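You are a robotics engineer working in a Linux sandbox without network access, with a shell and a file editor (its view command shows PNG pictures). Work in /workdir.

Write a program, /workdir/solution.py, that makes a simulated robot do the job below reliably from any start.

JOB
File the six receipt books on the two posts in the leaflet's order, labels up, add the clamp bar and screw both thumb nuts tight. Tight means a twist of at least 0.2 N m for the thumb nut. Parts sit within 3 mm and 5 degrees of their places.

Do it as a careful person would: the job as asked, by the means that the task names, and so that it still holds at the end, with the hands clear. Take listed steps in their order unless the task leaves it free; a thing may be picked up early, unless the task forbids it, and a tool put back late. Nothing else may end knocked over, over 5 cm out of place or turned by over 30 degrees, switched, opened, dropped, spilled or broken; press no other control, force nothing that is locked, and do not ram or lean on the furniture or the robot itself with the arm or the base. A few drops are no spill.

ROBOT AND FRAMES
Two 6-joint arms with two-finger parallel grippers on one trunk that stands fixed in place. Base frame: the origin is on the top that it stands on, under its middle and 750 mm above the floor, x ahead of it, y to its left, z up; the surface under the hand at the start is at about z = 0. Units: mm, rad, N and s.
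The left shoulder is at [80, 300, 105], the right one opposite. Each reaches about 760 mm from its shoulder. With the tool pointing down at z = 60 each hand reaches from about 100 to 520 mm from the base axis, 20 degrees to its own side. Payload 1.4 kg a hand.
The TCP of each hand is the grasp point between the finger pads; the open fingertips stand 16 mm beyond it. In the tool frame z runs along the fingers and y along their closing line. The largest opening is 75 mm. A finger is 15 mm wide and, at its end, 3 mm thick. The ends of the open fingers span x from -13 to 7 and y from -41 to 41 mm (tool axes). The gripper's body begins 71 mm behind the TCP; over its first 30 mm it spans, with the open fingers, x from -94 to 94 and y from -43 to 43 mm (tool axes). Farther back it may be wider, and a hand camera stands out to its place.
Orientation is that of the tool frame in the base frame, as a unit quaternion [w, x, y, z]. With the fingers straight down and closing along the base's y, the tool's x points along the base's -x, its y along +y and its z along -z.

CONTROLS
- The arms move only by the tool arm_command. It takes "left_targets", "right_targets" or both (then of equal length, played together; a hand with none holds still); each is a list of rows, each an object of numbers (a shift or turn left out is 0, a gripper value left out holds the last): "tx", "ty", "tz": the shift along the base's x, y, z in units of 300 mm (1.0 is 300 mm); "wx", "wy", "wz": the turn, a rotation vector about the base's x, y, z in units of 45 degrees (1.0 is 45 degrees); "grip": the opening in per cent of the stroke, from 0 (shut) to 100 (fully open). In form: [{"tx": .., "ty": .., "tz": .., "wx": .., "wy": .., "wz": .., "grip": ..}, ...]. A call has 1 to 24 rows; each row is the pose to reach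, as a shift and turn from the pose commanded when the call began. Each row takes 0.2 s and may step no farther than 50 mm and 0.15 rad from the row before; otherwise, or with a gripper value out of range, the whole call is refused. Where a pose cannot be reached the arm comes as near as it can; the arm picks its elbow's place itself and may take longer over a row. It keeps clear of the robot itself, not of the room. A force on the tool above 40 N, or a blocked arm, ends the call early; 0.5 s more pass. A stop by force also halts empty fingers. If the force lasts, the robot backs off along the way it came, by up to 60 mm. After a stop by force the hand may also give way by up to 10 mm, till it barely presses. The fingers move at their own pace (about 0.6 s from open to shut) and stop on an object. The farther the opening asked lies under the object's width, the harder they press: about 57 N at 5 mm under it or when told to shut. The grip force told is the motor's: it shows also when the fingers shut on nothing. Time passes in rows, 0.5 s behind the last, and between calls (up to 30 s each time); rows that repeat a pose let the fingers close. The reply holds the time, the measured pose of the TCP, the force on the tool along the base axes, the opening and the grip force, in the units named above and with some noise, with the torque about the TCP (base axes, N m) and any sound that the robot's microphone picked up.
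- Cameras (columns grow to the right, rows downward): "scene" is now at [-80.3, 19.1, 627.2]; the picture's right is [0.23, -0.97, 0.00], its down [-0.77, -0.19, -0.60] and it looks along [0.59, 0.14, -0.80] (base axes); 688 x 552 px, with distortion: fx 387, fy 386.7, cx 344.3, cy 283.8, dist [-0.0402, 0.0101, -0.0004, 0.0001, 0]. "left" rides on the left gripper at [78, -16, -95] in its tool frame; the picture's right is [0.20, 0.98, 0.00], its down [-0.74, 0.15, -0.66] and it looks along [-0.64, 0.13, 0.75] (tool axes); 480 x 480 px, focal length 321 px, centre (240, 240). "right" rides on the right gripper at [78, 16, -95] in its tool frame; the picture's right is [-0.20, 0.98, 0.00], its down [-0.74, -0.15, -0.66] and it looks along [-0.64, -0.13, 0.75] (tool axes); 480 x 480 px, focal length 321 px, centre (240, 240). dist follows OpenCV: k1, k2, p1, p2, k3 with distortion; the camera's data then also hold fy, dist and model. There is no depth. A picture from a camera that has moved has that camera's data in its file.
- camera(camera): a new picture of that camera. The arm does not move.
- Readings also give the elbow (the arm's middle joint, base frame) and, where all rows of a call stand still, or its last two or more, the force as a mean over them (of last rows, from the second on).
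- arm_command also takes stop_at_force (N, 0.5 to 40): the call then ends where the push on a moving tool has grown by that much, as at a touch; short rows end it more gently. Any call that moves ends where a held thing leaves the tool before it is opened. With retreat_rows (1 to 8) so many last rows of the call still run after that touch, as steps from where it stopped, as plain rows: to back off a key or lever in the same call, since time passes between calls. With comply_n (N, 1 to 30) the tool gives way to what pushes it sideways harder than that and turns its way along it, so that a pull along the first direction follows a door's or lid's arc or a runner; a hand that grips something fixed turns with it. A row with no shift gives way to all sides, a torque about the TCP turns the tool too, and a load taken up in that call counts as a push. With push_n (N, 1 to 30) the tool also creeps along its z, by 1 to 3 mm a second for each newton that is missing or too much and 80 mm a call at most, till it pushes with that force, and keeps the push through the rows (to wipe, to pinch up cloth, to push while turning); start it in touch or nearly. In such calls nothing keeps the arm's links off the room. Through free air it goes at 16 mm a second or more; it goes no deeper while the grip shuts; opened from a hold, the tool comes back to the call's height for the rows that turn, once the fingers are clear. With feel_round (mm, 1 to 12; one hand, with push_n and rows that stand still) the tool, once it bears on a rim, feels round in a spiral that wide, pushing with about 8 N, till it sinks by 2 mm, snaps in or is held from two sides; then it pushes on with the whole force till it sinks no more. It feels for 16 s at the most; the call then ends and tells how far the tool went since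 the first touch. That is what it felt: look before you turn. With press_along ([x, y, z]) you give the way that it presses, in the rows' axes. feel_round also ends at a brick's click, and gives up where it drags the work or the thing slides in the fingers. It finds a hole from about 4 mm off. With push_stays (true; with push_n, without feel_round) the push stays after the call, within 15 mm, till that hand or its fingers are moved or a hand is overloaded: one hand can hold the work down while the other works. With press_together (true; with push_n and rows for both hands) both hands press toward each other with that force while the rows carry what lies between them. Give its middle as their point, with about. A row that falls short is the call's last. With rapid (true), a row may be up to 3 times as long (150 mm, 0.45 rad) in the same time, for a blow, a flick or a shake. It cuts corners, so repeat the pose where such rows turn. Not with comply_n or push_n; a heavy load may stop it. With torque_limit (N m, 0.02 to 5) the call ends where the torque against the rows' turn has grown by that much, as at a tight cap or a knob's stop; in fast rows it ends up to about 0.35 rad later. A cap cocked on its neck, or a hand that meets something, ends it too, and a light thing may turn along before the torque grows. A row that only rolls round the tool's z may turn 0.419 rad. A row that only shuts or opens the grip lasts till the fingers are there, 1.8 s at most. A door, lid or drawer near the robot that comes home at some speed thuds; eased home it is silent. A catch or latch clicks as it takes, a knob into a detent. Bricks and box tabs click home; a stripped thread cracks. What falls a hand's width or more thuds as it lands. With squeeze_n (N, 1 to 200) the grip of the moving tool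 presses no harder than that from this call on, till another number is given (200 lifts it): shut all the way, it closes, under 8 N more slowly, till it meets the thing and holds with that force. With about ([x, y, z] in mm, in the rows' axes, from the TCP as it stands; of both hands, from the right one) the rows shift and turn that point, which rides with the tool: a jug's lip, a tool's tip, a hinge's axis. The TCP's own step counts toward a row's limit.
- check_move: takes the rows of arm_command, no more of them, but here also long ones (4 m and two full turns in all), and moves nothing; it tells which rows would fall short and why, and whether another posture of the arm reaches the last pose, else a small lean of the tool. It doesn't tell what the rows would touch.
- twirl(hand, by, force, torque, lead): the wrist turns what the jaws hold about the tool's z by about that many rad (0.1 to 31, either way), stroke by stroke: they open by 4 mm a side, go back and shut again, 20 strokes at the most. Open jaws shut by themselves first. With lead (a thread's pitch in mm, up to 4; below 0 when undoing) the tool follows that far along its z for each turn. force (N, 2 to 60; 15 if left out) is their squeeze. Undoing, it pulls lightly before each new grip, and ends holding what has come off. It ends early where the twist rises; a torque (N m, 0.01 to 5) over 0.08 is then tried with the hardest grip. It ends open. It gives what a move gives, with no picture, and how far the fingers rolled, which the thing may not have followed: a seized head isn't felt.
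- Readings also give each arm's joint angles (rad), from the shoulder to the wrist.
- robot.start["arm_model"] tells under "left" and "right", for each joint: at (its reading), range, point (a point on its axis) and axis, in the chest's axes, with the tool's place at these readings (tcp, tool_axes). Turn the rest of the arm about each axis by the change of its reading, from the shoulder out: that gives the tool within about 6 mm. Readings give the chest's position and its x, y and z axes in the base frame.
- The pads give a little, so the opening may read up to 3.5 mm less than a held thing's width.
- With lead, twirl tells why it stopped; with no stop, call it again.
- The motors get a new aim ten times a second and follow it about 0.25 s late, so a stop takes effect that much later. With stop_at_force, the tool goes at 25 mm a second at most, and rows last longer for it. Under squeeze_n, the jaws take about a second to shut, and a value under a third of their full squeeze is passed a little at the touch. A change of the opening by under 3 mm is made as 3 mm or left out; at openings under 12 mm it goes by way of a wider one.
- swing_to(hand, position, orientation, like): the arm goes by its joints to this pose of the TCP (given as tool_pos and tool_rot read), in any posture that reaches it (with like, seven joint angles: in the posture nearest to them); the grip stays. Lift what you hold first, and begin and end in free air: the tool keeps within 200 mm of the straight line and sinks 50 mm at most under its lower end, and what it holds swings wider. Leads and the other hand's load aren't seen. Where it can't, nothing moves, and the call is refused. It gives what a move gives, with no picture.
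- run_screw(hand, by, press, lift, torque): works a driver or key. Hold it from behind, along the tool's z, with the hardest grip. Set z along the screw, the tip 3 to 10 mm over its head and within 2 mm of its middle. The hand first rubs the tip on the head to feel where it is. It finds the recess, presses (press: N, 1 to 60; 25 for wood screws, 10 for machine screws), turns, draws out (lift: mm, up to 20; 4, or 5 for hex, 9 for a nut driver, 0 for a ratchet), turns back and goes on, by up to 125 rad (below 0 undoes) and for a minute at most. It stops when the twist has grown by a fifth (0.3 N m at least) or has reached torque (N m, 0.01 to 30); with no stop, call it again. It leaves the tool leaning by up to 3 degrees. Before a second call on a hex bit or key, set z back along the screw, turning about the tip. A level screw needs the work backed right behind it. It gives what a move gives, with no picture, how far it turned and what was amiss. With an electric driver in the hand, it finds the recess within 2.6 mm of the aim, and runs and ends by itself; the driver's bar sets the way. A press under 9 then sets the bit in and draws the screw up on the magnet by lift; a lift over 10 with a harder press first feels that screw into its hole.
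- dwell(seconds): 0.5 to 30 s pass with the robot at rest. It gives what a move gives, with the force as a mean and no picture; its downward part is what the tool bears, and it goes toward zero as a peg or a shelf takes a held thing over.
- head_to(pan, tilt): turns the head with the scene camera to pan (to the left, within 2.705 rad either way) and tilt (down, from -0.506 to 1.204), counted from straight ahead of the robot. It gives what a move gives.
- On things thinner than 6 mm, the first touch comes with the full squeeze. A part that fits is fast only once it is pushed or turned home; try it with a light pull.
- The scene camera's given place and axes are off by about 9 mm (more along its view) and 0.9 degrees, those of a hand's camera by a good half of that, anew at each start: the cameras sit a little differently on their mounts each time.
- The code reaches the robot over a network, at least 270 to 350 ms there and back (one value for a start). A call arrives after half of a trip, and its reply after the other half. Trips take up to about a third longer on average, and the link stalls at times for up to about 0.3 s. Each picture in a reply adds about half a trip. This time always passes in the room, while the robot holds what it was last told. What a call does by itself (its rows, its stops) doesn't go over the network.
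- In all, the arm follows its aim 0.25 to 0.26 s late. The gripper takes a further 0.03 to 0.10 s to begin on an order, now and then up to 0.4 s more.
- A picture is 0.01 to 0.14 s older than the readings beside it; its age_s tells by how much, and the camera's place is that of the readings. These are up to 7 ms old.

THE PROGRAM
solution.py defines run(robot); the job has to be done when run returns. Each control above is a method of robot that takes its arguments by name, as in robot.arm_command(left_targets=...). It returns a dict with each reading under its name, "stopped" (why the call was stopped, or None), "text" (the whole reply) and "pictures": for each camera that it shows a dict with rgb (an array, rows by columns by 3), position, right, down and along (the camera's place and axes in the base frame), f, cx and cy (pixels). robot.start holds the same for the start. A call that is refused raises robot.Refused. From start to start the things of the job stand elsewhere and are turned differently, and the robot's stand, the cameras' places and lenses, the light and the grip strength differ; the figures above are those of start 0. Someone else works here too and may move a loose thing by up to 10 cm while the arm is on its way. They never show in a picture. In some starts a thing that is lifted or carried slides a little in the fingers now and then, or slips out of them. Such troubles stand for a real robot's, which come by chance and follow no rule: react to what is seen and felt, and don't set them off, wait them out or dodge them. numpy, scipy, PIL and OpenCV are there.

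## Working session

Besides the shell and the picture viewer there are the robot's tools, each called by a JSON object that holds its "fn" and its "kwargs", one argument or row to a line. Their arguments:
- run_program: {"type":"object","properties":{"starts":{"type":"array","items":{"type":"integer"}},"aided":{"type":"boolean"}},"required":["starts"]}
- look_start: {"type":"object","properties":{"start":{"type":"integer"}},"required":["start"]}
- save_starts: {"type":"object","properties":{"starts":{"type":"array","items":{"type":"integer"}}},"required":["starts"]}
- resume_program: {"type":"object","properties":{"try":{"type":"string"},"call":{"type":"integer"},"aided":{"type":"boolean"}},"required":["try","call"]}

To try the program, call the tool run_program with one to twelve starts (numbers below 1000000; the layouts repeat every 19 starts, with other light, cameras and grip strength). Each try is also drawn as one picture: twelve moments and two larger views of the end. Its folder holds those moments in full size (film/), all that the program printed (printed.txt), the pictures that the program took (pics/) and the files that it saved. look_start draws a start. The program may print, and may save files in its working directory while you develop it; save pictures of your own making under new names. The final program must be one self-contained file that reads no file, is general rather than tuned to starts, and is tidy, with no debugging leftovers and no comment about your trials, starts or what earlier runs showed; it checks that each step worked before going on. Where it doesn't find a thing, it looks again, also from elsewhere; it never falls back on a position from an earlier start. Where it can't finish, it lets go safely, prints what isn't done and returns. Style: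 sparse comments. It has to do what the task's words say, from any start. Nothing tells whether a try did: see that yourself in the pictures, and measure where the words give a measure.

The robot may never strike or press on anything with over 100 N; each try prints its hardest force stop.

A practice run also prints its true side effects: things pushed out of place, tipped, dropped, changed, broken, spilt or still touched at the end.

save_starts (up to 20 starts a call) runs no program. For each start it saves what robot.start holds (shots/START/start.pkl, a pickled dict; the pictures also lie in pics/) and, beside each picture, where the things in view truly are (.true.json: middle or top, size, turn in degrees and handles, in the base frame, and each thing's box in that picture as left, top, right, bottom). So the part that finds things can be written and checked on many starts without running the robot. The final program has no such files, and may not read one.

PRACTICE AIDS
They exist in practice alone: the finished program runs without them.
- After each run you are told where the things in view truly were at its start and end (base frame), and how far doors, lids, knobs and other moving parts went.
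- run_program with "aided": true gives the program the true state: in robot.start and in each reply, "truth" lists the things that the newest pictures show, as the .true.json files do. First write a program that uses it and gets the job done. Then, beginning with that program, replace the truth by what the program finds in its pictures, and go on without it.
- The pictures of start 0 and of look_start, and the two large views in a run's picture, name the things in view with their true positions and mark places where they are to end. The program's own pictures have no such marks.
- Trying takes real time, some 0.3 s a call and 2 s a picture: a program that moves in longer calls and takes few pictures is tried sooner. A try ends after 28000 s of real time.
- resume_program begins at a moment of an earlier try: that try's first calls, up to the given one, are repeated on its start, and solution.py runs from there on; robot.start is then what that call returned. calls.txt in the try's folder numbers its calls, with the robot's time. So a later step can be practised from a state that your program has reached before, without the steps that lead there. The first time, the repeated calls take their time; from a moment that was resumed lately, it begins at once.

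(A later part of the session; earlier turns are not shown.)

```bash
cd /workdir && wc -l src/*.py dev/* && cat src/10_geom.py src/20_arm.py
```

```text
   101 src/10_geom.py
   201 src/20_arm.py
   330 src/30_vision.py
   240 src/40_parts.py
    77 src/50_calib.py
   264 src/60_desk.py
   150 src/70_plan.py
   334 src/80_job.py
     3 dev/build.sh
    25 dev/cols.py
    10 dev/crop.py
    22 dev/geofit.py
    49 dev/kin0.py
    42 dev/lib0.py
    55 dev/load.py
    19 dev/meas.py
    11 dev/mont.py
    15 dev/moves.py
    39 dev/rec.py
    23 dev/t1.py
    16 dev/t10.py
    14 dev/t11.py
    22 dev/t12.py
    15 dev/t13.py
    20 dev/t14.py
    34 dev/t2.py
    27 dev/t3.py
    12 dev/t4.py
    10 dev/t5.py
    29 dev/t6.py
    28 dev/t7.py
    22 dev/t8.py
    30 dev/t9.py
    10 dev/truth.py
    22 dev/views.py
    67 dev/vis0.py
  2388 total
"""Files six receipt books on a two-post base, adds the clamp bar and tightens both thumb nuts."""
import itertools
from collections import namedtuple

import cv2
import numpy as np
from numpy.linalg import norm
from scipy.optimize import least_squares
from scipy.spatial.transform import Rotation

rad = np.radians
X, Y, Z = np.eye(3)


def rot(v):
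    return cv2.Rodrigues(np.array(v, float))[0]


def rotvec(R):
    return Rotation.from_matrix(R).as_rotvec()


def pose(p=(0, 0, 0), R=None):
    T = np.eye(4)
    T[:3, 3] = p
    if R is not None:
        T[:3, :3] = R
    return T


def turn(v):
    return pose(R=rot(v))


def inv(T):
    return pose(-T[:3, :3].T @ T[:3, 3], T[:3, :3].T)


def apply(T, P):
    return np.asarray(P, float) @ T[:3, :3].T + T[:3, 3]


def nudge(x):
    return pose(x[:3], rot(x[3:6]))


def unit(v):
    return v / (norm(v, axis=-1, keepdims=True) + 1e-12)


def ortho(R):
    U, _, V = np.linalg.svd(R)
    return U @ V


def wrap(a):
    return (a + np.pi) % (2 * np.pi) - np.pi


def yaw_of(T):
    return np.arctan2(T[1, 0], T[0, 0])


def tilt_of(T):
    return np.arccos(np.clip(T[2, 2], -1, 1))


def flat(x, y, z, yaw):
    return pose([x, y, z], rot(Z * yaw))


def gap(A, B):
    """Shift and turn, in the outer frame's axes, that take A to B."""
    return np.r_[B[:3, 3] - A[:3, 3], rotvec(B[:3, :3] @ A[:3, :3].T)]


def moved(T, x):
    return pose(T[:3, 3] + x[:3], rot(x[3:6]) @ T[:3, :3])


def raised(T, dz):
    return pose(Z * dz) @ T


CORNERS = np.array(list(itertools.product((0, 1), repeat=3)))


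def corners(lo, hi):
    return np.where(CORNERS, hi, lo).astype(float)


DOWN = pose(R=np.diag([-1.0, 1.0, -1.0]))


def downward(p, yaw, pitch=0.0):
    """Tool pose with the camera looking toward yaw; a positive pitch leans the fingers that way."""
    return pose(p) @ turn(Z * yaw) @ turn(-Y * pitch) @ DOWN


class Failed(Exception):
    """A step did not work and may be tried anew."""


JOINTS = [0, 1, 3, 4, 5, 6]
OPEN = 75.0
CAMERA_AT = {'left': [77.7, -16.2, -94.7], 'right': [77.7, 16.2, -94.7]}


class Arm:
    """One arm. Poses are true ones: the readings corrected by the calibration."""

    def __init__(self, robot, side):
        self.robot, self.side = robot, side
        start = robot.start
        model, chest = start['arm_model'][side], np.array(start['chest position'])
        self.home = np.array(model['at'])[JOINTS]
        self.limits = np.array(model['range'])[JOINTS]
        self.points = np.array(model['point'])[JOINTS] + chest
        self.axes = unit(np.array(model['axis'])[JOINTS])
        self.tool = pose(np.array(model['tcp']) + chest, ortho(np.array(model['tool_axes']).T))
        self.foot = self.points[0, :2]
        self.offsets, self.shift = np.zeros(6), np.zeros(3)
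        self.cast = np.ones(3)
        self.held = {}
        self.note(start)
        camera = camera_pose(start['pictures'][side])
        self.given_mount = pose(CAMERA_AT[side], self.read[:3, :3].T @ camera[:3, :3])
        self.mount = self.given_mount.copy()
        self.camera_shifts = [camera[:3, 3] - (self.read @ self.given_mount)[:3, 3]]

    def chain(self, q):
        """Tool pose at these joint angles, and its Jacobian."""
        T, axes, points = np.eye(4), [], []
        for axis, point, angle in zip(self.axes, self.points, q - self.home):
            axes.append(T[:3, :3] @ axis)
            points.append(apply(T, point))
            R = rot(axis * angle)
            T = T @ pose(point - R @ point, R)
        T, axes = T @ self.tool, np.array(axes)
        return T, np.vstack([np.cross(axes, T[:3, 3] - points).T, axes.T])

    def angles(self, T, q):
        scale = np.array([1, 1, 1, 200, 200, 200])
        for _ in range(16):
            now, J = self.chain(q)
            error, J = gap(now, T) * scale, J * scale[:, None]
            if norm(error) < 0.03:
                return q
            step = np.linalg.solve(J.T @ J + 10 * np.eye(6), J.T @ error)
            q = q + step * min(1, 0.6 / abs(step).max())
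        return None

    def solve(self, T, margin=0.03):
        """Joint angles that reach a true pose, or None."""
        T = pose(-self.shift) @ T
        x, y = apply(T, [-44, 0, -165])[:2] - self.foot
        azimuth = np.arctan2(y, x)
        if np.hypot(x, y) > 530:
            return None
        across = rot(Z * azimuth) @ Y
        roll = np.arctan2(T[:3, 0] @ across, T[:3, 1] @ across)
        q = self.home.copy()
        q[0], q[5] = azimuth * np.sign(self.axes[0, 2]), -roll * np.sign(self.axes[5, 2])
        q = self.angles(T, q)
        if q is None:
            return None
        q = q - self.offsets
        return q if self.room(q) > margin else None

    def room(self, q):
        """How far the joints are from their ends and the elbow from straight."""
        return min((q - self.limits[:, 0]).min(), (self.limits[:, 1] - q).min(), (q[2] - 0.35) / 2)

    def reach(self, T, most=50):
        """Joint angles for a pose, with the fingers leaning outward as far as that needs."""
        out = unit(np.r_[T[:2, 3] - self.foot, 0])
        for lean in range(0, most + 1, 3):
            q = self.solve(moved(T, np.r_[0, 0, 0, np.cross(out, Z) * rad(lean)]))
            if q is not None:
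                return q
        return None

    def cramped(self, q):
        """Whether the hand is so near the arm's foot or the head's mast that it may meet them."""
        P = apply(self.pose_at(q), [[0, 0, 0], [-44, 0, -100]])[:, :2]
        return norm(P - self.foot, axis=1).min() < 170 or norm(P, axis=1).min() < 170

    def pose_at(self, q):
        return pose(self.shift) @ self.chain(q + self.offsets)[0]

    def note(self, reply):
        def get(name):
            return np.array(reply[f'{self.side}_{name}'], float)

        self.read = pose(get('tool_pos'), Rotation.from_quat(np.roll(get('tool_rot'), -1)).as_matrix())
        rough = get('joint angles')[JOINTS]
        fine = self.angles(self.read, rough)
        self.q = rough if fine is None else fine
        self.opening, self.squeeze, self.force = float(get('opening')), float(get('grasp_force')), get('wrist_force')
        self.reply = reply
        return reply

    @property
    def pose(self):
        return self.pose_at(self.q)

    def targets(self, steps, grip=None):
        rows = []
        for step in steps:
            row = dict(zip(('tx', 'ty', 'tz', 'wx', 'wy', 'wz'), np.r_[step[:3] / 300, step[3:] / rad(45)].tolist()))
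            if grip is not None:
                row['grip'] = float(np.clip(grip / OPEN * 100, 0, 100))
            rows.append(row)
        return {f'{self.side}_targets': rows}

    def rows(self, steps, grip=None, **options):
        """Runs shifts and turns counted from the present command; returns why it was stopped, if it was."""
        try:
            reply = self.note(self.robot.arm_command(**self.targets(steps, grip), **options))
        except self.robot.Refused as refusal:
            return str(refusal)
        return reply['stopped'] or ('out of reach' if 'out of reach' in reply['text'] else None)

    def allows(self, path):
        """Whether the robot finds that the arm keeps clear of its body along these joint angles."""
        steps, count = [np.zeros(6)], 24 // len(path)
        for a, b in zip([self.q] + path, path):
            for i in range(count):
                step = gap(self.read, self.chain(a + (b - a) * (i + 1) / count)[0])
                if norm(step[3:] - steps[-1][3:]) > np.pi:
                    step[3:] -= 2 * np.pi * unit(step[3:])
                steps.append(step)
        return 'fall short' not in self.robot.check_move(**self.targets(steps[1:]))['text']

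    def follow(self, path, speed=35, grip=None, **options):
        """Moves through joint angles at speed mm a row; returns why it was stopped, if it was."""
        poses, last = [], self.q
        for q in path:
            rates = np.array([self.chain(last + (q - last) * s)[1] @ (q - last) for s in (0, 0.5, 1)])
            count = int(max(norm(rates[:, :3], axis=1).max() / speed, norm(rates[:, 3:], axis=1).max() / 0.12)) + 1
            poses += [self.chain(last + (q - last) * (i + 1) / count)[0] for i in range(count)]
            last = q
        for i in range(0, len(poses), 24):
            stopped = self.rows([gap(self.read, T) for T in poses[i:i + 24]], grip, **options)
            if stopped:
                return stopped
        return None

    def glide(self, T, speed=15, **options):
        """Moves in a straight line."""
        start = self.pose
        step = gap(start, T)
        count = int(norm(step[:3]) / 20) + 1
        path = [self.reach(moved(start, step * (i + 1) / count)) for i in range(count)]
        if any(q is None for q in path):
            raise Failed('out of reach')
        stopped = self.follow(path, speed, **options)
        if stopped:
            raise Failed(stopped)

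    def step_to(self, T):
        """The row that leads to a true pose near by."""
        q = self.reach(T)
        if q is None:
            raise Failed('out of reach')
        return gap(self.read, self.chain(q)[0])

    def settle(self, T, tolerance=0.6, passes=3):
        """Works off what friction leaves of a move, ending each pass in a fading shake that frees the joints."""
        for i in range(passes):
            error = gap(self.pose, T)
            if i and norm(error[:2]) < tolerance and abs(error[2]) < 2 * tolerance and norm(error[3:]) < rad(tolerance):
                break
            step, lead = self.step_to(T), int(max(norm(error[:3]) / 10, norm(error[3:]) / 0.08)) + 1
            if lead > 12:
                self.glide(T)
                continue
            rows = [step * (k + 1) / lead for k in range(lead)]
            stopped = self.rows(rows + [step + circling(k / 4, 2.5 * (1 - k / 10)) for k in range(11)])
            if stopped:
                raise Failed(stopped)

    def grip(self, opening, **options):
        self.rows([np.zeros(6)], opening, **options)

    def look(self):
        picture = self.robot.camera(camera=self.side)['pictures'][self.side]
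        camera = camera_pose(picture)
        self.camera_shifts.append(camera[:3, 3] - (self.read @ self.given_mount)[:3, 3])
        read = pose(-np.median(self.camera_shifts, 0)) @ camera @ inv(self.given_mount)
        q = self.angles(read, self.q)
        if q is not None:
            self.read, self.q = read, q
        return picture


def circling(turns, radius):
    return np.r_[radius * np.cos(2 * np.pi * turns), radius * np.sin(2 * np.pi * turns), 0, 0, 0, 0]


def camera_pose(picture):
    return pose(picture['position'], ortho(np.array([picture[k] for k in ('right', 'down', 'along')]).T))
```

```bash
cd /workdir && cat src/30_vision.py src/40_parts.py
```

```text
DESK_COLOUR = np.array([160.0, 163.0, 140.0])
FINGER_TIP = np.array([5.0, 1.5, 16.0])
FINGER_SECTIONS = [(16, -6, 7, 2.5), (-14, -23, 7, 9), (-62, -75, 8, 30)]


def ramp(x, at, width):
    return np.clip((x - at) / width + 0.5, 0, 1)


def sample(image, uv):
    uv = np.asarray(uv, np.float32)
    return cv2.remap(image, uv, None, cv2.INTER_LINEAR, borderMode=cv2.BORDER_REPLICATE)


def off_desk_colour(pixels):
    return norm((pixels + 1) / (pixels + 1).sum(-1, keepdims=True) - DESK_COLOUR / DESK_COLOUR.sum(), axis=-1)


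class View:
    """A picture with the pose of its camera."""

    def __init__(self, picture, T):
        self.T = T
        self.focal = np.array([picture['f'], picture.get('fy', picture['f'])])
        self.centre = np.array([picture['cx'], picture['cy']]) - 0.5
        self.dist = np.array(picture.get('dist', np.zeros(5)), float)
        self.raw = cv2.GaussianBlur(picture['rgb'].astype(np.float32), (0, 0), 0.6)
        self.size = np.array(self.raw.shape[1::-1])
        self.blocked = np.zeros(self.raw.shape[:2], np.uint8)
        self.solids = {}

    def desk_pixels(self):
        """A sample of the pixels that lie over the work area."""
        v, u = np.mgrid[0:self.size[1]:3, 0:self.size[0]:3].reshape(2, -1)
        keep = (self.blocked[v, u] == 0) & in_work_area(self.ground(np.c_[u, v], 0))
        return self.raw[v[keep], u[keep]]

    def balance(self, cast):
        """Takes out the camera's colour cast and sets the brightness by the desk top."""
        pixels = self.desk_pixels() * cast
        desk = pixels[(off_desk_colour(pixels) < 0.022) & (pixels.mean(1) > 60)]
        level = DESK_COLOUR.mean() / np.median(desk.mean(1)) if len(desk) > 400 else 1.1
        self.image = self.raw * np.float32(cast * level)
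        self.hue, self.saturation, self.value = cv2.split(cv2.cvtColor(self.image / 255, cv2.COLOR_RGB2HSV))
        self.maps = {}
        return self

    @property
    def eye(self):
        return self.T[:3, 3]

    def project(self, P):
        C = (P - self.eye) @ self.T[:3, :3]
        xy = np.clip(C[..., :2] / np.maximum(C[..., 2:], 1), -20, 20)
        if self.dist.any():
            r2 = np.minimum((xy ** 2).sum(-1, keepdims=True), 3)
            xy = xy * (1 + self.dist[0] * r2 + self.dist[1] * r2 ** 2)
        return xy * self.focal + self.centre

    def ground(self, uv, z):
        """Where the pixels' rays meet the height z."""
        xy = (uv - self.centre) / self.focal
        r2 = (xy ** 2).sum(-1, keepdims=True)
        xy = xy / (1 + self.dist[0] * r2 + self.dist[1] * r2 ** 2)
        ray = np.concatenate([xy, np.ones_like(r2)], -1) @ self.T[:3, :3].T
        return self.eye + ray * (z - self.eye[2]) / np.minimum(ray[..., 2:], -1e-3)

    def visible(self, uv):
        within = ((uv > 3) & (uv < self.size - 4)).all(-1)
        u, v = np.moveaxis(np.clip(np.rint(uv), 0, self.size - 1).astype(int), -1, 0)
        return within & (self.blocked[v, u] == 0)

    def cover(self, P, grow=3):
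        hull = cv2.convexHull(np.rint(self.project(P)).astype(np.int32))
        cv2.fillConvexPoly(self.blocked, hull, 1)
        cv2.polylines(self.blocked, [hull], True, 1, 2 * grow + 1)

    def cover_hand(self, tool, opening, grow=3):
        for side in (-1, 1):
            rings = [corners([x0, opening / 2, z], [x1, opening / 2 + thick, z]) * [1, side, 1]
                     for z, x0, x1, thick in FINGER_SECTIONS]
            for pair in zip(rings, rings[1:]):
                self.cover(apply(tool, np.vstack(pair)), grow)
        self.cover(apply(tool, corners([-90, -62, -90], [14, 62, -60])), grow)

    def tinted(self, hue, width, saturation):
        key = (hue, width, saturation)
        if key not in self.maps:
            off = abs((self.hue - hue + 180) % 360 - 180)
            self.maps[key] = np.float32(ramp(-off, -width, 4) * ramp(self.saturation, saturation, 0.1)
                                        * ramp(self.value, 0.09, 0.06))
        return self.maps[key]

    def gradients(self, blur):
        if blur not in self.maps:
            soft = cv2.GaussianBlur(self.image, (0, 0), blur)
            self.maps[blur] = [cv2.Sobel(soft, -1, dx, 1 - dx, scale=blur / 8) for dx in (1, 0)]
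        return self.maps[blur]

    def dark(self):
        if 'dark' not in self.maps:
            warm = self.image[..., 0] - self.image[..., 2]
            self.maps['dark'] = np.float32(ramp(-self.value, -0.34, 0.14) * ramp(-abs(warm + 4), -22, 12))
        return self.maps['dark']


def in_work_area(P):
    x, y = P[..., 0], abs(P[..., 1])
    return (x > 70) & (np.hypot(x - 60, y - 300) < 580) & (y < 600) & (np.hypot(x - 60, y - 300) > 65)


def colour_cast(views):
    """The channel gains that give the desk top its own colour."""
    pixels = np.vstack([view.desk_pixels() for view in views])
    pixels, cast = pixels[(pixels.mean(1) > 80) & (pixels.mean(1) < 200)], np.ones(3)
    for spread in (0.1, 0.06, 0.04, 0.025, 0.02):
        desk = pixels[off_desk_colour(pixels * cast) < spread]
        if len(desk) > 100:
            cast = np.median(DESK_COLOUR / (desk + 1) * desk.mean(1, keepdims=True), 0) / DESK_COLOUR.mean()
    return cast


# An outline is an array of samples: point, tangent, inward direction, and whether the part's colour ends there.

def line(a, b, inward, spacing=3.0, bounds=True):
    a, b = np.array(a, float), np.array(b, float)
    length = norm(b - a)
    steps = np.linspace(1.5, length - 1.5, max(2, int(length / spacing)))
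    rest = np.r_[(b - a) / length, inward, bounds]
    return np.c_[a + np.outer(steps, rest[:3]), np.tile(rest, (len(steps), 1))]


def ring(centre, radius, outward, count=12, bounds=True):
    a = np.arange(count) * 2 * np.pi / count
    N = np.c_[np.cos(a), np.sin(a), 0 * a]
    return np.c_[centre + radius * N, np.cross(Z, N), N * (1 if outward else -1), np.full(count, bounds)]


def rod_side(a, b, radius, eye, toward, spacing=3.0, bounds=True):
    """The outline of a round rod on the side given by toward."""
    a, b = np.array(a, float), np.array(b, float)
    sight = (eye - a) - unit(b - a) * ((eye - a) @ unit(b - a))
    side = unit(np.cross(b - a, sight))
    side *= 1 if side @ toward >= 0 else -1
    lean = min(radius / norm(sight), 0.9)
    out = side * np.sqrt(1 - lean ** 2) + unit(sight) * lean
    return line(a + radius * out, b + radius * out, -out, spacing, bounds)


def box_outline(lo, hi, bevel, eye, spacing=3.0, bounds=True):
    lo, hi = np.array(lo, float) + bevel, np.array(hi, float) - bevel
    edges = []
    for i in range(3):
        j, k = (i + 1) % 3, (i + 2) % 3
        for sj, sk in itertools.product((-1, 1), repeat=2):
            a, b, toward = lo.copy(), hi.copy(), np.zeros(3)
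            a[j] = b[j] = hi[j] if sj > 0 else lo[j]
            a[k] = b[k] = hi[k] if sk > 0 else lo[k]
            toward[j], toward[k] = sj, sk
            if (sj * (eye[j] - a[j]) > bevel) != (sk * (eye[k] - a[k]) > bevel) and hi[i] - lo[i] > 4:
                edges.append(rod_side(a, b, bevel, eye, toward, spacing, bounds))
    return np.vstack(edges)


def behind(P, eye, lo, hi):
    """Which points a box hides from the eye."""
    d = P - eye + 1e-9
    t0, t1 = (np.array(lo) - eye) / d, (np.array(hi) - eye) / d
    enter, leave = np.minimum(t0, t1).max(1), np.maximum(t0, t1).min(1)
    return (enter < leave) & (enter < 1) & (leave > 0)


def outline_in(view, part, T):
    E = part.outline(apply(inv(T), view.eye))
    for other, S in view.solids.items():
        if other is not part:
            for lo, hi in other.boxes:
                E = E[~behind(apply(inv(S) @ T, E[:, :3]), apply(inv(S), view.eye), lo - 1, hi + 1)]
    return E


def across(view, T, E):
    """The samples' pixels and unit normals that point into the part."""
    uv = view.project(apply(T, E[:, :3]))
    t = unit(view.project(apply(T, E[:, :3] + 0.3 * E[:, 3:6])) - uv)
    n = np.c_[-t[:, 1], t[:, 0]]
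    inward = view.project(apply(T, E[:, :3] + 0.3 * E[:, 6:9])) - uv
    return uv, t, n * np.where((inward * n).sum(1) < 0, -1, 1)[:, None]


def search(view, part, poses, span, step, keep=3):
    """The best of these poses, each shifted over the desk, by how well the part's colour fills its outline."""
    colour = part.colour(view)
    grid = np.arange(-span, span + 0.1, step)
    shifts = np.array([[x, y, 0] for x in grid for y in grid])
    scale = view.focal[0] / norm(poses[0][:3, 3] - view.eye)
    soft = cv2.GaussianBlur(colour, (0, 0), max(0.5, 0.35 * step * scale))
    found = []
    for T in poses:
        E = outline_in(view, part, T)
        E = E[E[:, 9] > 0]
        E = E[::max(1, len(E) // 60)]
        if len(E) < 8:
            continue
        n = across(view, T, E)[2] * max(1.2, min(0.7 * step, 3) * scale)
        uv = view.project(apply(T, E[:, :3]) + shifts[:, None])
        score = np.where(view.visible(uv), sample(soft, uv + n) - sample(soft, uv - n), 0.08).mean(1)
        found.append((score.max(), pose(shifts[score.argmax()]) @ T))
    return sorted(found, key=lambda f: -f[0])[:keep]


def edge_search(view, part, poses, span, rise, step, keep=4):
    """The best few of these poses, each shifted about, by how well edges run along the part's outline."""
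    grid = np.arange(-span, span + 0.1, step)
    shifts = np.array(list(itertools.product(grid, grid, np.arange(-rise, rise + 0.1, 2 * step))))
    found = []
    for T in poses:
        E = outline_in(view, part, T)
        uv, _, n = across(view, T, E)
        near = (abs(uv - view.centre) < view.centre + 30).all(1)
        if near.sum() < 8:
            continue
        uv = view.project(apply(T, E[near, :3]) + shifts[:, None])
        slope = sum(sample(g, uv) * n[near, i, None] for i, g in enumerate(view.gradients(max(1.0, 1.2 * step))))
        score = np.where(view.visible(uv), np.tanh(norm(slope, axis=2) / 12), 0.25).mean(1)
        for _ in range(keep):
            best = shifts[score.argmax()]
            found.append((score.max(), pose(best) @ T))
            score[norm((shifts - best) * [1, 1, 0.3], axis=1) < 2.2 * step] = 0
    return [T for _, T in sorted(found, key=lambda f: -f[0])[:keep]]


def swivelled(T, *angles):
    return [moved(T, np.r_[0, 0, 0, 0, 0, rad(angle)]) for angle in angles]


def find_edges(view, part, T, reach):
    """For each sample of the outline, the likeliest edge within reach pixels and its weight."""
    E = outline_in(view, part, T)
    uv, t, n = across(view, T, E)
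    seen = view.visible(uv)
    E, uv, t, n = E[seen], uv[seen], t[seen], n[seen]
    if not len(E):
        return E, uv, n, np.zeros(0)
    s = np.arange(-reach - 2, reach + 2.1, 0.5)
    grid = uv[:, None] + s[:, None] * n[:, None]
    profile = sum(sample(view.image, grid + a * t[:, None]) for a in (-1, 0, 1)) / 3
    slope = norm(profile[:, 2:] - profile[:, :-2], axis=2)
    colour = sample(part.colour(view), grid)
    ends = np.where(E[:, 9:] > 0, colour[:, 8:] * (1 - 0.9 * colour[:, :-8]), 1)
    score = slope[:, 3:-3] * ends
    best = (score * np.exp(-0.5 * (s[4:-4] / (reach + 0.5)) ** 2)).argmax(1)
    rows = np.arange(len(E))
    peak = slope[rows[:, None], best[:, None] + np.arange(7)]
    peak = np.maximum(peak - 0.55 * peak.max(1, keepdims=True), 0) + 1e-9
    edge = uv + n * (s[4:-4][best] + 0.5 * (peak @ np.arange(-3, 4)) / peak.sum(1))[:, None]
    return E, edge, n, np.clip((score[rows, best] - 4) / 10, 0, 1) * view.visible(edge)


class Fit:
    """A part's pose fitted to the edges in some views.

    prior is a pose, sigma its spread: shifts (mm) and turns (degrees) in the base's axes."""

    PIXEL_NOISE = 0.6

    def __init__(self, views, part, T, reaches=(8, 5, 3, 2, 2), prior=None, sigma=(30, 30, 10, 10, 10, 20)):
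        prior = T if prior is None else prior
        stiffness = np.diag(1 / np.r_[sigma[:3], rad(sigma[3:])] ** 2)
        for reach in reaches:
            found = [(view,) + find_edges(view, part, T, reach) for view in views]
            strength = np.concatenate([f[4] for f in found])
            for i in range(4):
                r, J = map(np.concatenate, zip(*[self.misfit(T, *f[:4]) for f in found]))
                w = strength / (1 + (r / max(0.7, reach / (1 + i))) ** 2) ** 2
                noise = max(self.PIXEL_NOISE, reach / 3) ** 2
                self.information = J.T @ (J * w[:, None]) / noise
                pull = J.T @ (w * r) / noise + stiffness @ gap(prior, T)
                T = moved(T, -np.linalg.solve(self.information + stiffness, pull))
        self.T, self.count = T, len(r)
        self.score = strength @ (abs(r) < 1.1) / max(self.count, 12)

    def covariance(self, shift, degrees):
        """The pose's spread, with that of the camera's own place added."""
        own = 6 * np.linalg.inv(self.information + np.diag([1e-3] * 3 + [1] * 3))
        return own + np.diag(np.repeat([shift, rad(degrees)], 3) ** 2)

    @staticmethod
    def misfit(T, view, E, edge, n):
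        P = apply(T, E[:, :3])
        uv = view.project(P)
        grad = np.stack([((view.project(P + 0.05 * axis) - uv) * n).sum(1) for axis in (X, Y, Z)], 1) / 0.05
        return ((uv - edge) * n).sum(1), np.c_[grad, np.cross(P - T[:3, 3], grad)]


def fit_together(views, part, T):
    """Score and pose of a part by several views, whose cameras may each be a little off."""
    fits = [Fit([view], part, T, (5, 3, 2, 2), sigma=(5, 5, 4, 8, 8, 8)) for view in views]
    weights = [np.linalg.inv(fit.covariance(2.0, 0.7)) for fit in fits]
    T = moved(T, np.linalg.solve(sum(weights), sum(W @ gap(T, fit.T) for W, fit in zip(weights, fits))))
    return np.mean([Fit([view], part, T, (5, 3, 2), sigma=(3, 3, 3, 1, 1, 1)).score for view in views]), T


def patches(view, part, floor):
    """Where the colour patches that may be the part lie, if it rests at about that height."""
    mask = np.uint8((part.colour(view) > 0.5) & (view.blocked == 0))
    mask = cv2.morphologyEx(mask, cv2.MORPH_OPEN, np.ones((3, 3), np.uint8))
    _, labels, stats, middles = cv2.connectedComponentsWithStats(mask)
    found = []
    for label in np.nonzero(stats[1:, 4] >= 16)[0] + 1:
        P = view.ground(middles[label], floor + 15)
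        size = stats[label, 4] * (norm(P - view.eye) / view.focal[0]) ** 2 / part.AREA
        if in_work_area(P) and 0.15 < size < 6:
            found.append((abs(np.log(size)), P))
            if size > 1.6:
                pixels = np.argwhere(labels == label)[:, ::-1]
                along = (pixels - middles[label]) @ np.linalg.svd(pixels - middles[label], False)[2][0]
                found += [(1, view.ground(pixels[half].mean(0), floor + 15)) for half in (along < 0, along > 0)]
    return [P - Z * 15 for _, P in sorted(found, key=lambda f: f[0])]


def match(view, part, P):
    """Fits of the ways the part may lie near P, best first."""
    found = search(view, part, [pose(P) @ T for T in part.LYING], 8 * part.STEP, part.STEP, 4)
    scale = view.focal[0] / norm(P - view.eye)
    reaches = (8, 5, 3, 2, 2) if scale * part.STEP > 2.5 else (4, 3, 2, 2)
    fits = [Fit([view], part, T, reaches, sigma=(30, 30, 4, 3, 3, 20)) for filled, T in found if filled > 0.2]
    return sorted(fits, key=lambda fit: -fit.score)


# Sizes in mm. Each part's frame has its origin in its underside, x along its length and z up.
POST_X, POST_Y, POST_RADIUS, POST_TOP = 40.0, 14.0, 2.2, 103.0
BOARD, PLATE, BOOK, BAR = 8.0, 16.0, 12.0, 4.0
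STACK = PLATE + 6 * BOOK
STEEPEST = rad(38)
NUT_OPENING, NUT_TRAVEL, THREAD_PITCH = 32.0, 4.3, 0.8


def resting(rolls, yaws, middle):
    """Poses about the origin; rolls are (angle about the part's x, height of its middle)."""
    return [flat(0, 0, z, rad(yaw)) @ turn(X * rad(roll)) @ pose(-Z * middle) for roll, z in rolls for yaw in yaws]


def fingertips_at(P, yaw, pitch):
    return downward(P, yaw, pitch) @ pose(-Z * FINGER_TIP[2])


class Grasp:
    """A tool pose in the part's frame; fits tells whether the part can be filed from it."""

    def __init__(self, tool, width, cost, fits=True):
        self.tool, self.width, self.cost, self.fits = tool, width, cost, fits


class Part:
    POLISH, LEVEL, LOOK = (30, 30, 6, 6, 6, 10), 4, (240, 0)

    @property
    def kind(self):
        return self.name

    @property
    def middle(self):
        return self.boxes[0].mean(0)

    def corners(self):
        return np.vstack([corners(*box) for box in self.boxes])

    def cloud(self):
        """Points about 10 mm apart that fill the part."""
        grids = [np.meshgrid(*[np.linspace(a, b, int((b - a) / 12) + 2) for a, b in box.T]) for box in self.boxes]
        return np.vstack([np.reshape(grid, (3, -1)).T for grid in grids])

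    def grasp_frame(self, T):
        return levelled(T, self.middle) if tilt_of(T) < rad(self.LEVEL) else T

    def lowest(self, T):
        P = self.corners()
        return P[(P @ T[2, :3]).argmin()]


class Book(Part):
    AREA, STEP, SURE, UPRIGHT = 4000, 3.0, 0.55, rad(25)
    HOLES = [[-POST_X, POST_Y, 0], [POST_X, POST_Y, 0]]
    LYING = resting([(0, BOARD)], range(0, 360, 10), 0)

    def __init__(self, index, month, tint):
        self.name, self.tint, self.tab = f'{month} book', tint, -60.0 + 24 * index
        self.seats = [pose([0, 0, PLATE + BOOK * index])]
        self.boxes = np.array([[[-75, -24, 0], [75, 24, BOOK]], [[self.tab - 11, -29, 8], [self.tab + 11, -24, BOOK]]])
        x, y0, y1, z = 55.5, -19.1, 5.1, BOOK
        front = line([-75, -24, z], [75, -24, z], Y)
        self.face = np.vstack([
            line([-x, y0, z], [x, y0, z], -Y), line([-x, y1, z], [x, y1, z], Y),
            line([-x, y0, z], [-x, y1, z], -X, 2), line([x, y0, z], [x, y1, z], X, 2),
            ring([-POST_X, POST_Y, z], 3.2, True), ring([POST_X, POST_Y, z], 3.2, True),
            line([-75, -24, z], [-75, 24, z], X), line([75, -24, z], [75, 24, z], -X),
            front[abs(front[:, 0] - self.tab) > 18]])

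    def colour(self, view):
        return view.tinted(*self.tint)

    def outline(self, eye):
        z = 0 if eye[1] > 24 else BOOK
        return np.vstack([self.face, line([-75, 24, z], [75, 24, z], -Y)])

    def grasps(self, T):
        return [Grasp(fingertips_at([x, 0, 3 + abs(pitch) / 15], yaw, rad(pitch)), 48, abs(x) / 15 + abs(pitch) / 8,
                      abs(x) < 30)
                for x in (0, -12, 12, -24, 24, -50, 50) if abs(x - self.tab) > 22
                for yaw in (0, np.pi) for pitch in (0, 10, -10, 20, -20, 30)]


class Post:
    """What shows of a post above some height, in the base's frame."""

    def __init__(self, x, low):
        self.foot, self.top = np.array([[x, POST_Y, low], [x, POST_Y, POST_TOP - POST_RADIUS]])

    def colour(self, view):
        return view.dark()

    def outline(self, eye):
        side = unit(np.cross(Z, eye - self.top))
        up = unit(np.cross(eye - self.top, side))
        edges = [rod_side(self.foot, self.top, POST_RADIUS, eye, s * side, 2, False) for s in (-1, 1)]
        for a in rad([-50, -25, 0, 25, 50]):
            out = up * np.cos(a) + side * np.sin(a)
            edges.append([np.r_[self.top + POST_RADIUS * out, np.cross(out, unit(eye - self.top)), -out, 0]])
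        return np.vstack(edges)


class Base(Part):
    name = 'base'
    AREA, STEP, SURE = 14000, 3.0, 0.5
    LYING = resting([(0, 0)], range(0, 360, 10), 0)
    POLISH = (30, 30, 3, 0.5, 0.5, 10)

    def __init__(self):
        self.filed, self.posts = [], [Post(x, PLATE + 4) for x in (-POST_X, POST_X)]
        self.frame = np.array([[[-94.8, -44.7, 2], [94.8, 44.7, PLATE]]] + [
            [[x - 2.5, POST_Y - 2.5, PLATE], [x + 2.5, POST_Y + 2.5, POST_TOP]] for x in (-POST_X, POST_X)])

    @property
    def boxes(self):
        return np.vstack([self.frame] + [part.boxes + part.seats[0][:3, 3] for part in self.filed])

    @property
    def top(self):
        """The height of what a part would come to lie on."""
        return PLATE + BOOK * sum(isinstance(part, Book) for part in self.filed)

    def colour(self, view):
        return view.dark()

    def outline(self, eye):
        E = np.vstack([box_outline(*self.frame[0], 2, eye, 4)] + [post.outline(eye) for post in self.posts])
        for lo, hi in self.boxes[3:]:
            E = E[~behind(E[:, :3], eye, lo - 1.5, hi + 1.5)]
        return E


class Bar(Part):
    name = 'clamp bar'
    AREA, STEP, SURE, UPRIGHT = 600, 1.5, 0.4, rad(25)
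    HOLES, LOOK = [[-POST_X, 0, 0], [POST_X, 0, 0]], (180, 0)
    LYING = resting([(0, 17)], range(0, 180, 10), 10) + resting([(99, 8)], range(0, 360, 10), 10)
    boxes = np.array([[[-17.3, -5.8, BAR], [17.3, 5.8, 20]], [[-60, -9, 0], [60, 9, BAR]]])
    seats = [flat(0, POST_Y, STACK, yaw) for yaw in (0, np.pi)]

    def colour(self, view):
        return view.dark()

    def outline(self, eye):
        """The plate's sides mirror the desk, so its face alone counts unless it is seen edge on."""
        handle, plate = self.boxes
        if abs(unit(eye)[2]) > 0.3:
            (x, y, _), z = plate[1], BAR * (eye[2] > 0)
            steel = [ring([end, 0, z], 2.95, True, 12, False) for end in (-POST_X, POST_X)]
            for s in (-1, 1):
                steel += [line([-x, s * y, z], [x, s * y, z], -s * Y, 4, False),
                          line([s * x, -y, z], [s * x, y, z], -s * X, 3, False)]
        else:
            steel = [box_outline(*plate, 0.2, eye, 4, False)]
        steel, black = np.vstack(steel), box_outline(*handle, 0.1, eye, 2)
        return np.vstack([steel[~behind(steel[:, :3], eye, *handle)],
                          black[~behind(black[:, :3], eye, plate[0], plate[1] - Z)]])

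    def grasp_frame(self, T):
        """A bar that leans a little is squared up by the closing fingers."""
        roll = np.arctan2(T[2, 1], T[2, 2])
        if abs(roll) > rad(45):
            return T
        return T @ pose(self.middle) @ turn(-X * roll) @ pose(Z * 7 * abs(roll) - self.middle)

    def grasps(self, T):
        if tilt_of(T) < rad(45):
            return [Grasp(fingertips_at([0, 0, 8.5 + abs(pitch) / 12], yaw, rad(pitch)), 12, abs(pitch) / 8)
                    for yaw in (0, np.pi) for pitch in (0, 10, -10, 20, -20, 30)]
        return righting_grasps(T, apply(T, [0, 0, 14]), 2, 36, range(0, 39, 6))


class Nut(Part):
    kind = 'thumb nut'
    AREA, STEP, SURE, UPRIGHT = 500, 1.5, 0.6, rad(60)
    HOLES, LEVEL, POLISH, LOOK = [[0, 0, 0]], 5, (30, 30, 6, 2, 2, 2), (160, 20)
    LYING = (resting([(0, 7.5), (0, 15.5), (180, 7.5)], [0], 7.5)
             + resting([(20, 9), (48, 11), (90, 12.5), (130, 11)], range(0, 360, 30), 7.5))
    RADIUS, HEIGHT, COLLAR = 12.85, 15.0, 5.5
    boxes = np.array([[[-11.5, -11.5, COLLAR], [11.5, 11.5, HEIGHT]], [[-5, -5, 0], [5, 5, COLLAR]]])

    def __init__(self, name, x):
        self.name = f'{name} thumb nut'
        self.seats = [pose([x, POST_Y, STACK + BAR])]

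    def colour(self, view):
        return view.tinted(44, 20, 0.6)

    def outline(self, eye):
        edges, side = [], np.cross(Z, eye)
        for z, radius, facing in ((self.HEIGHT, self.RADIUS, eye[2] > self.HEIGHT),
                                  (self.COLLAR, self.RADIUS, eye[2] < self.COLLAR), (0, 6.3, eye[2] < 0)):
            E = ring([0, 0, z], radius, False, int(2.6 * radius))
            wall = ((E[:, :3] - eye) * E[:, 6:9]).sum(1) > 0
            E[:, 9] = (wall != facing) & (z > 0)
            if z == 0 and not facing:
                wall &= norm((E[:, :3] + (eye - E[:, :3]) * self.COLLAR / max(eye[2], 1))[:, :2], axis=1) > 13
            edges.append(E[wall | facing])
        if not -10 < eye[2] < self.HEIGHT + 10:
            edges.append(ring([0, 0, self.HEIGHT if eye[2] > 0 else 0], 2.6, True, 12, False))
        if norm(eye[:2]) > 2 * self.RADIUS:
            edges += [rod_side(Z * self.COLLAR, Z * self.HEIGHT, self.RADIUS, eye, s * side, 2) for s in (-1, 1)]
        return np.vstack(edges)

    def grasp_frame(self, T):
        """A tipped nut's x is turned toward where it leans."""
        if tilt_of(T) < rad(self.LEVEL):
            return levelled(T, self.middle)
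        return T @ turn(Z * np.arctan2(-T[2, 1], -T[2, 0]))

    def grasp(self, yaw, pitch):
        return Grasp(fingertips_at([0, 0, 6.5 + abs(pitch) / 20], rad(yaw), rad(pitch)), 25, abs(pitch) / 12)

    def grasps(self, T):
        if tilt_of(T) < rad(self.LEVEL):
            return [self.grasp(yaw, pitch) for yaw in range(0, 360, 20) for pitch in (0, 10, 20, 30, 36, -10)]
        return righting_grasps(T, apply(T, self.middle), 5, 25, range(-18, 39, 7))


def levelled(T, point):
    """The pose stood upright about a point of the part."""
    upright = turn(unit(np.cross(T[:3, 2], Z)) * tilt_of(T)) @ pose(R=T[:3, :3])
    return pose(apply(T, point)) @ upright @ pose(-point)


def righting_grasps(T, P, depth, width, leans):
    """Grasps of a tipped part at P that close along its tipping axis and lean toward its top."""
    grasps, toward = [], np.arctan2(T[1, 2], T[0, 2])
    for lean, side in itertools.product(rad(list(leans)), (-1, 1)):
        tool = fingertips_at(P, toward + (side > 0) * np.pi, side * lean) @ pose(Z * depth)
        lowest = apply(tool, corners([-6, 0, 16], [7, 0, 16]))[:, 2].min()
        grasps.append(Grasp(inv(T) @ raised(tool, max(0, 3 - lowest)), width, abs(tilt_of(T) - lean) * 4, False))
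    return grasps


BOOKS = [Book(i, month, tint) for i, (month, tint) in enumerate([
    ('January', (219, 22, 0.35)), ('February', (47, 10, 0.57)), ('March', (139, 30, 0.3)),
    ('April', (3, 11, 0.45)), ('May', (268, 24, 0.22)), ('June', (24, 9, 0.6))])]
```

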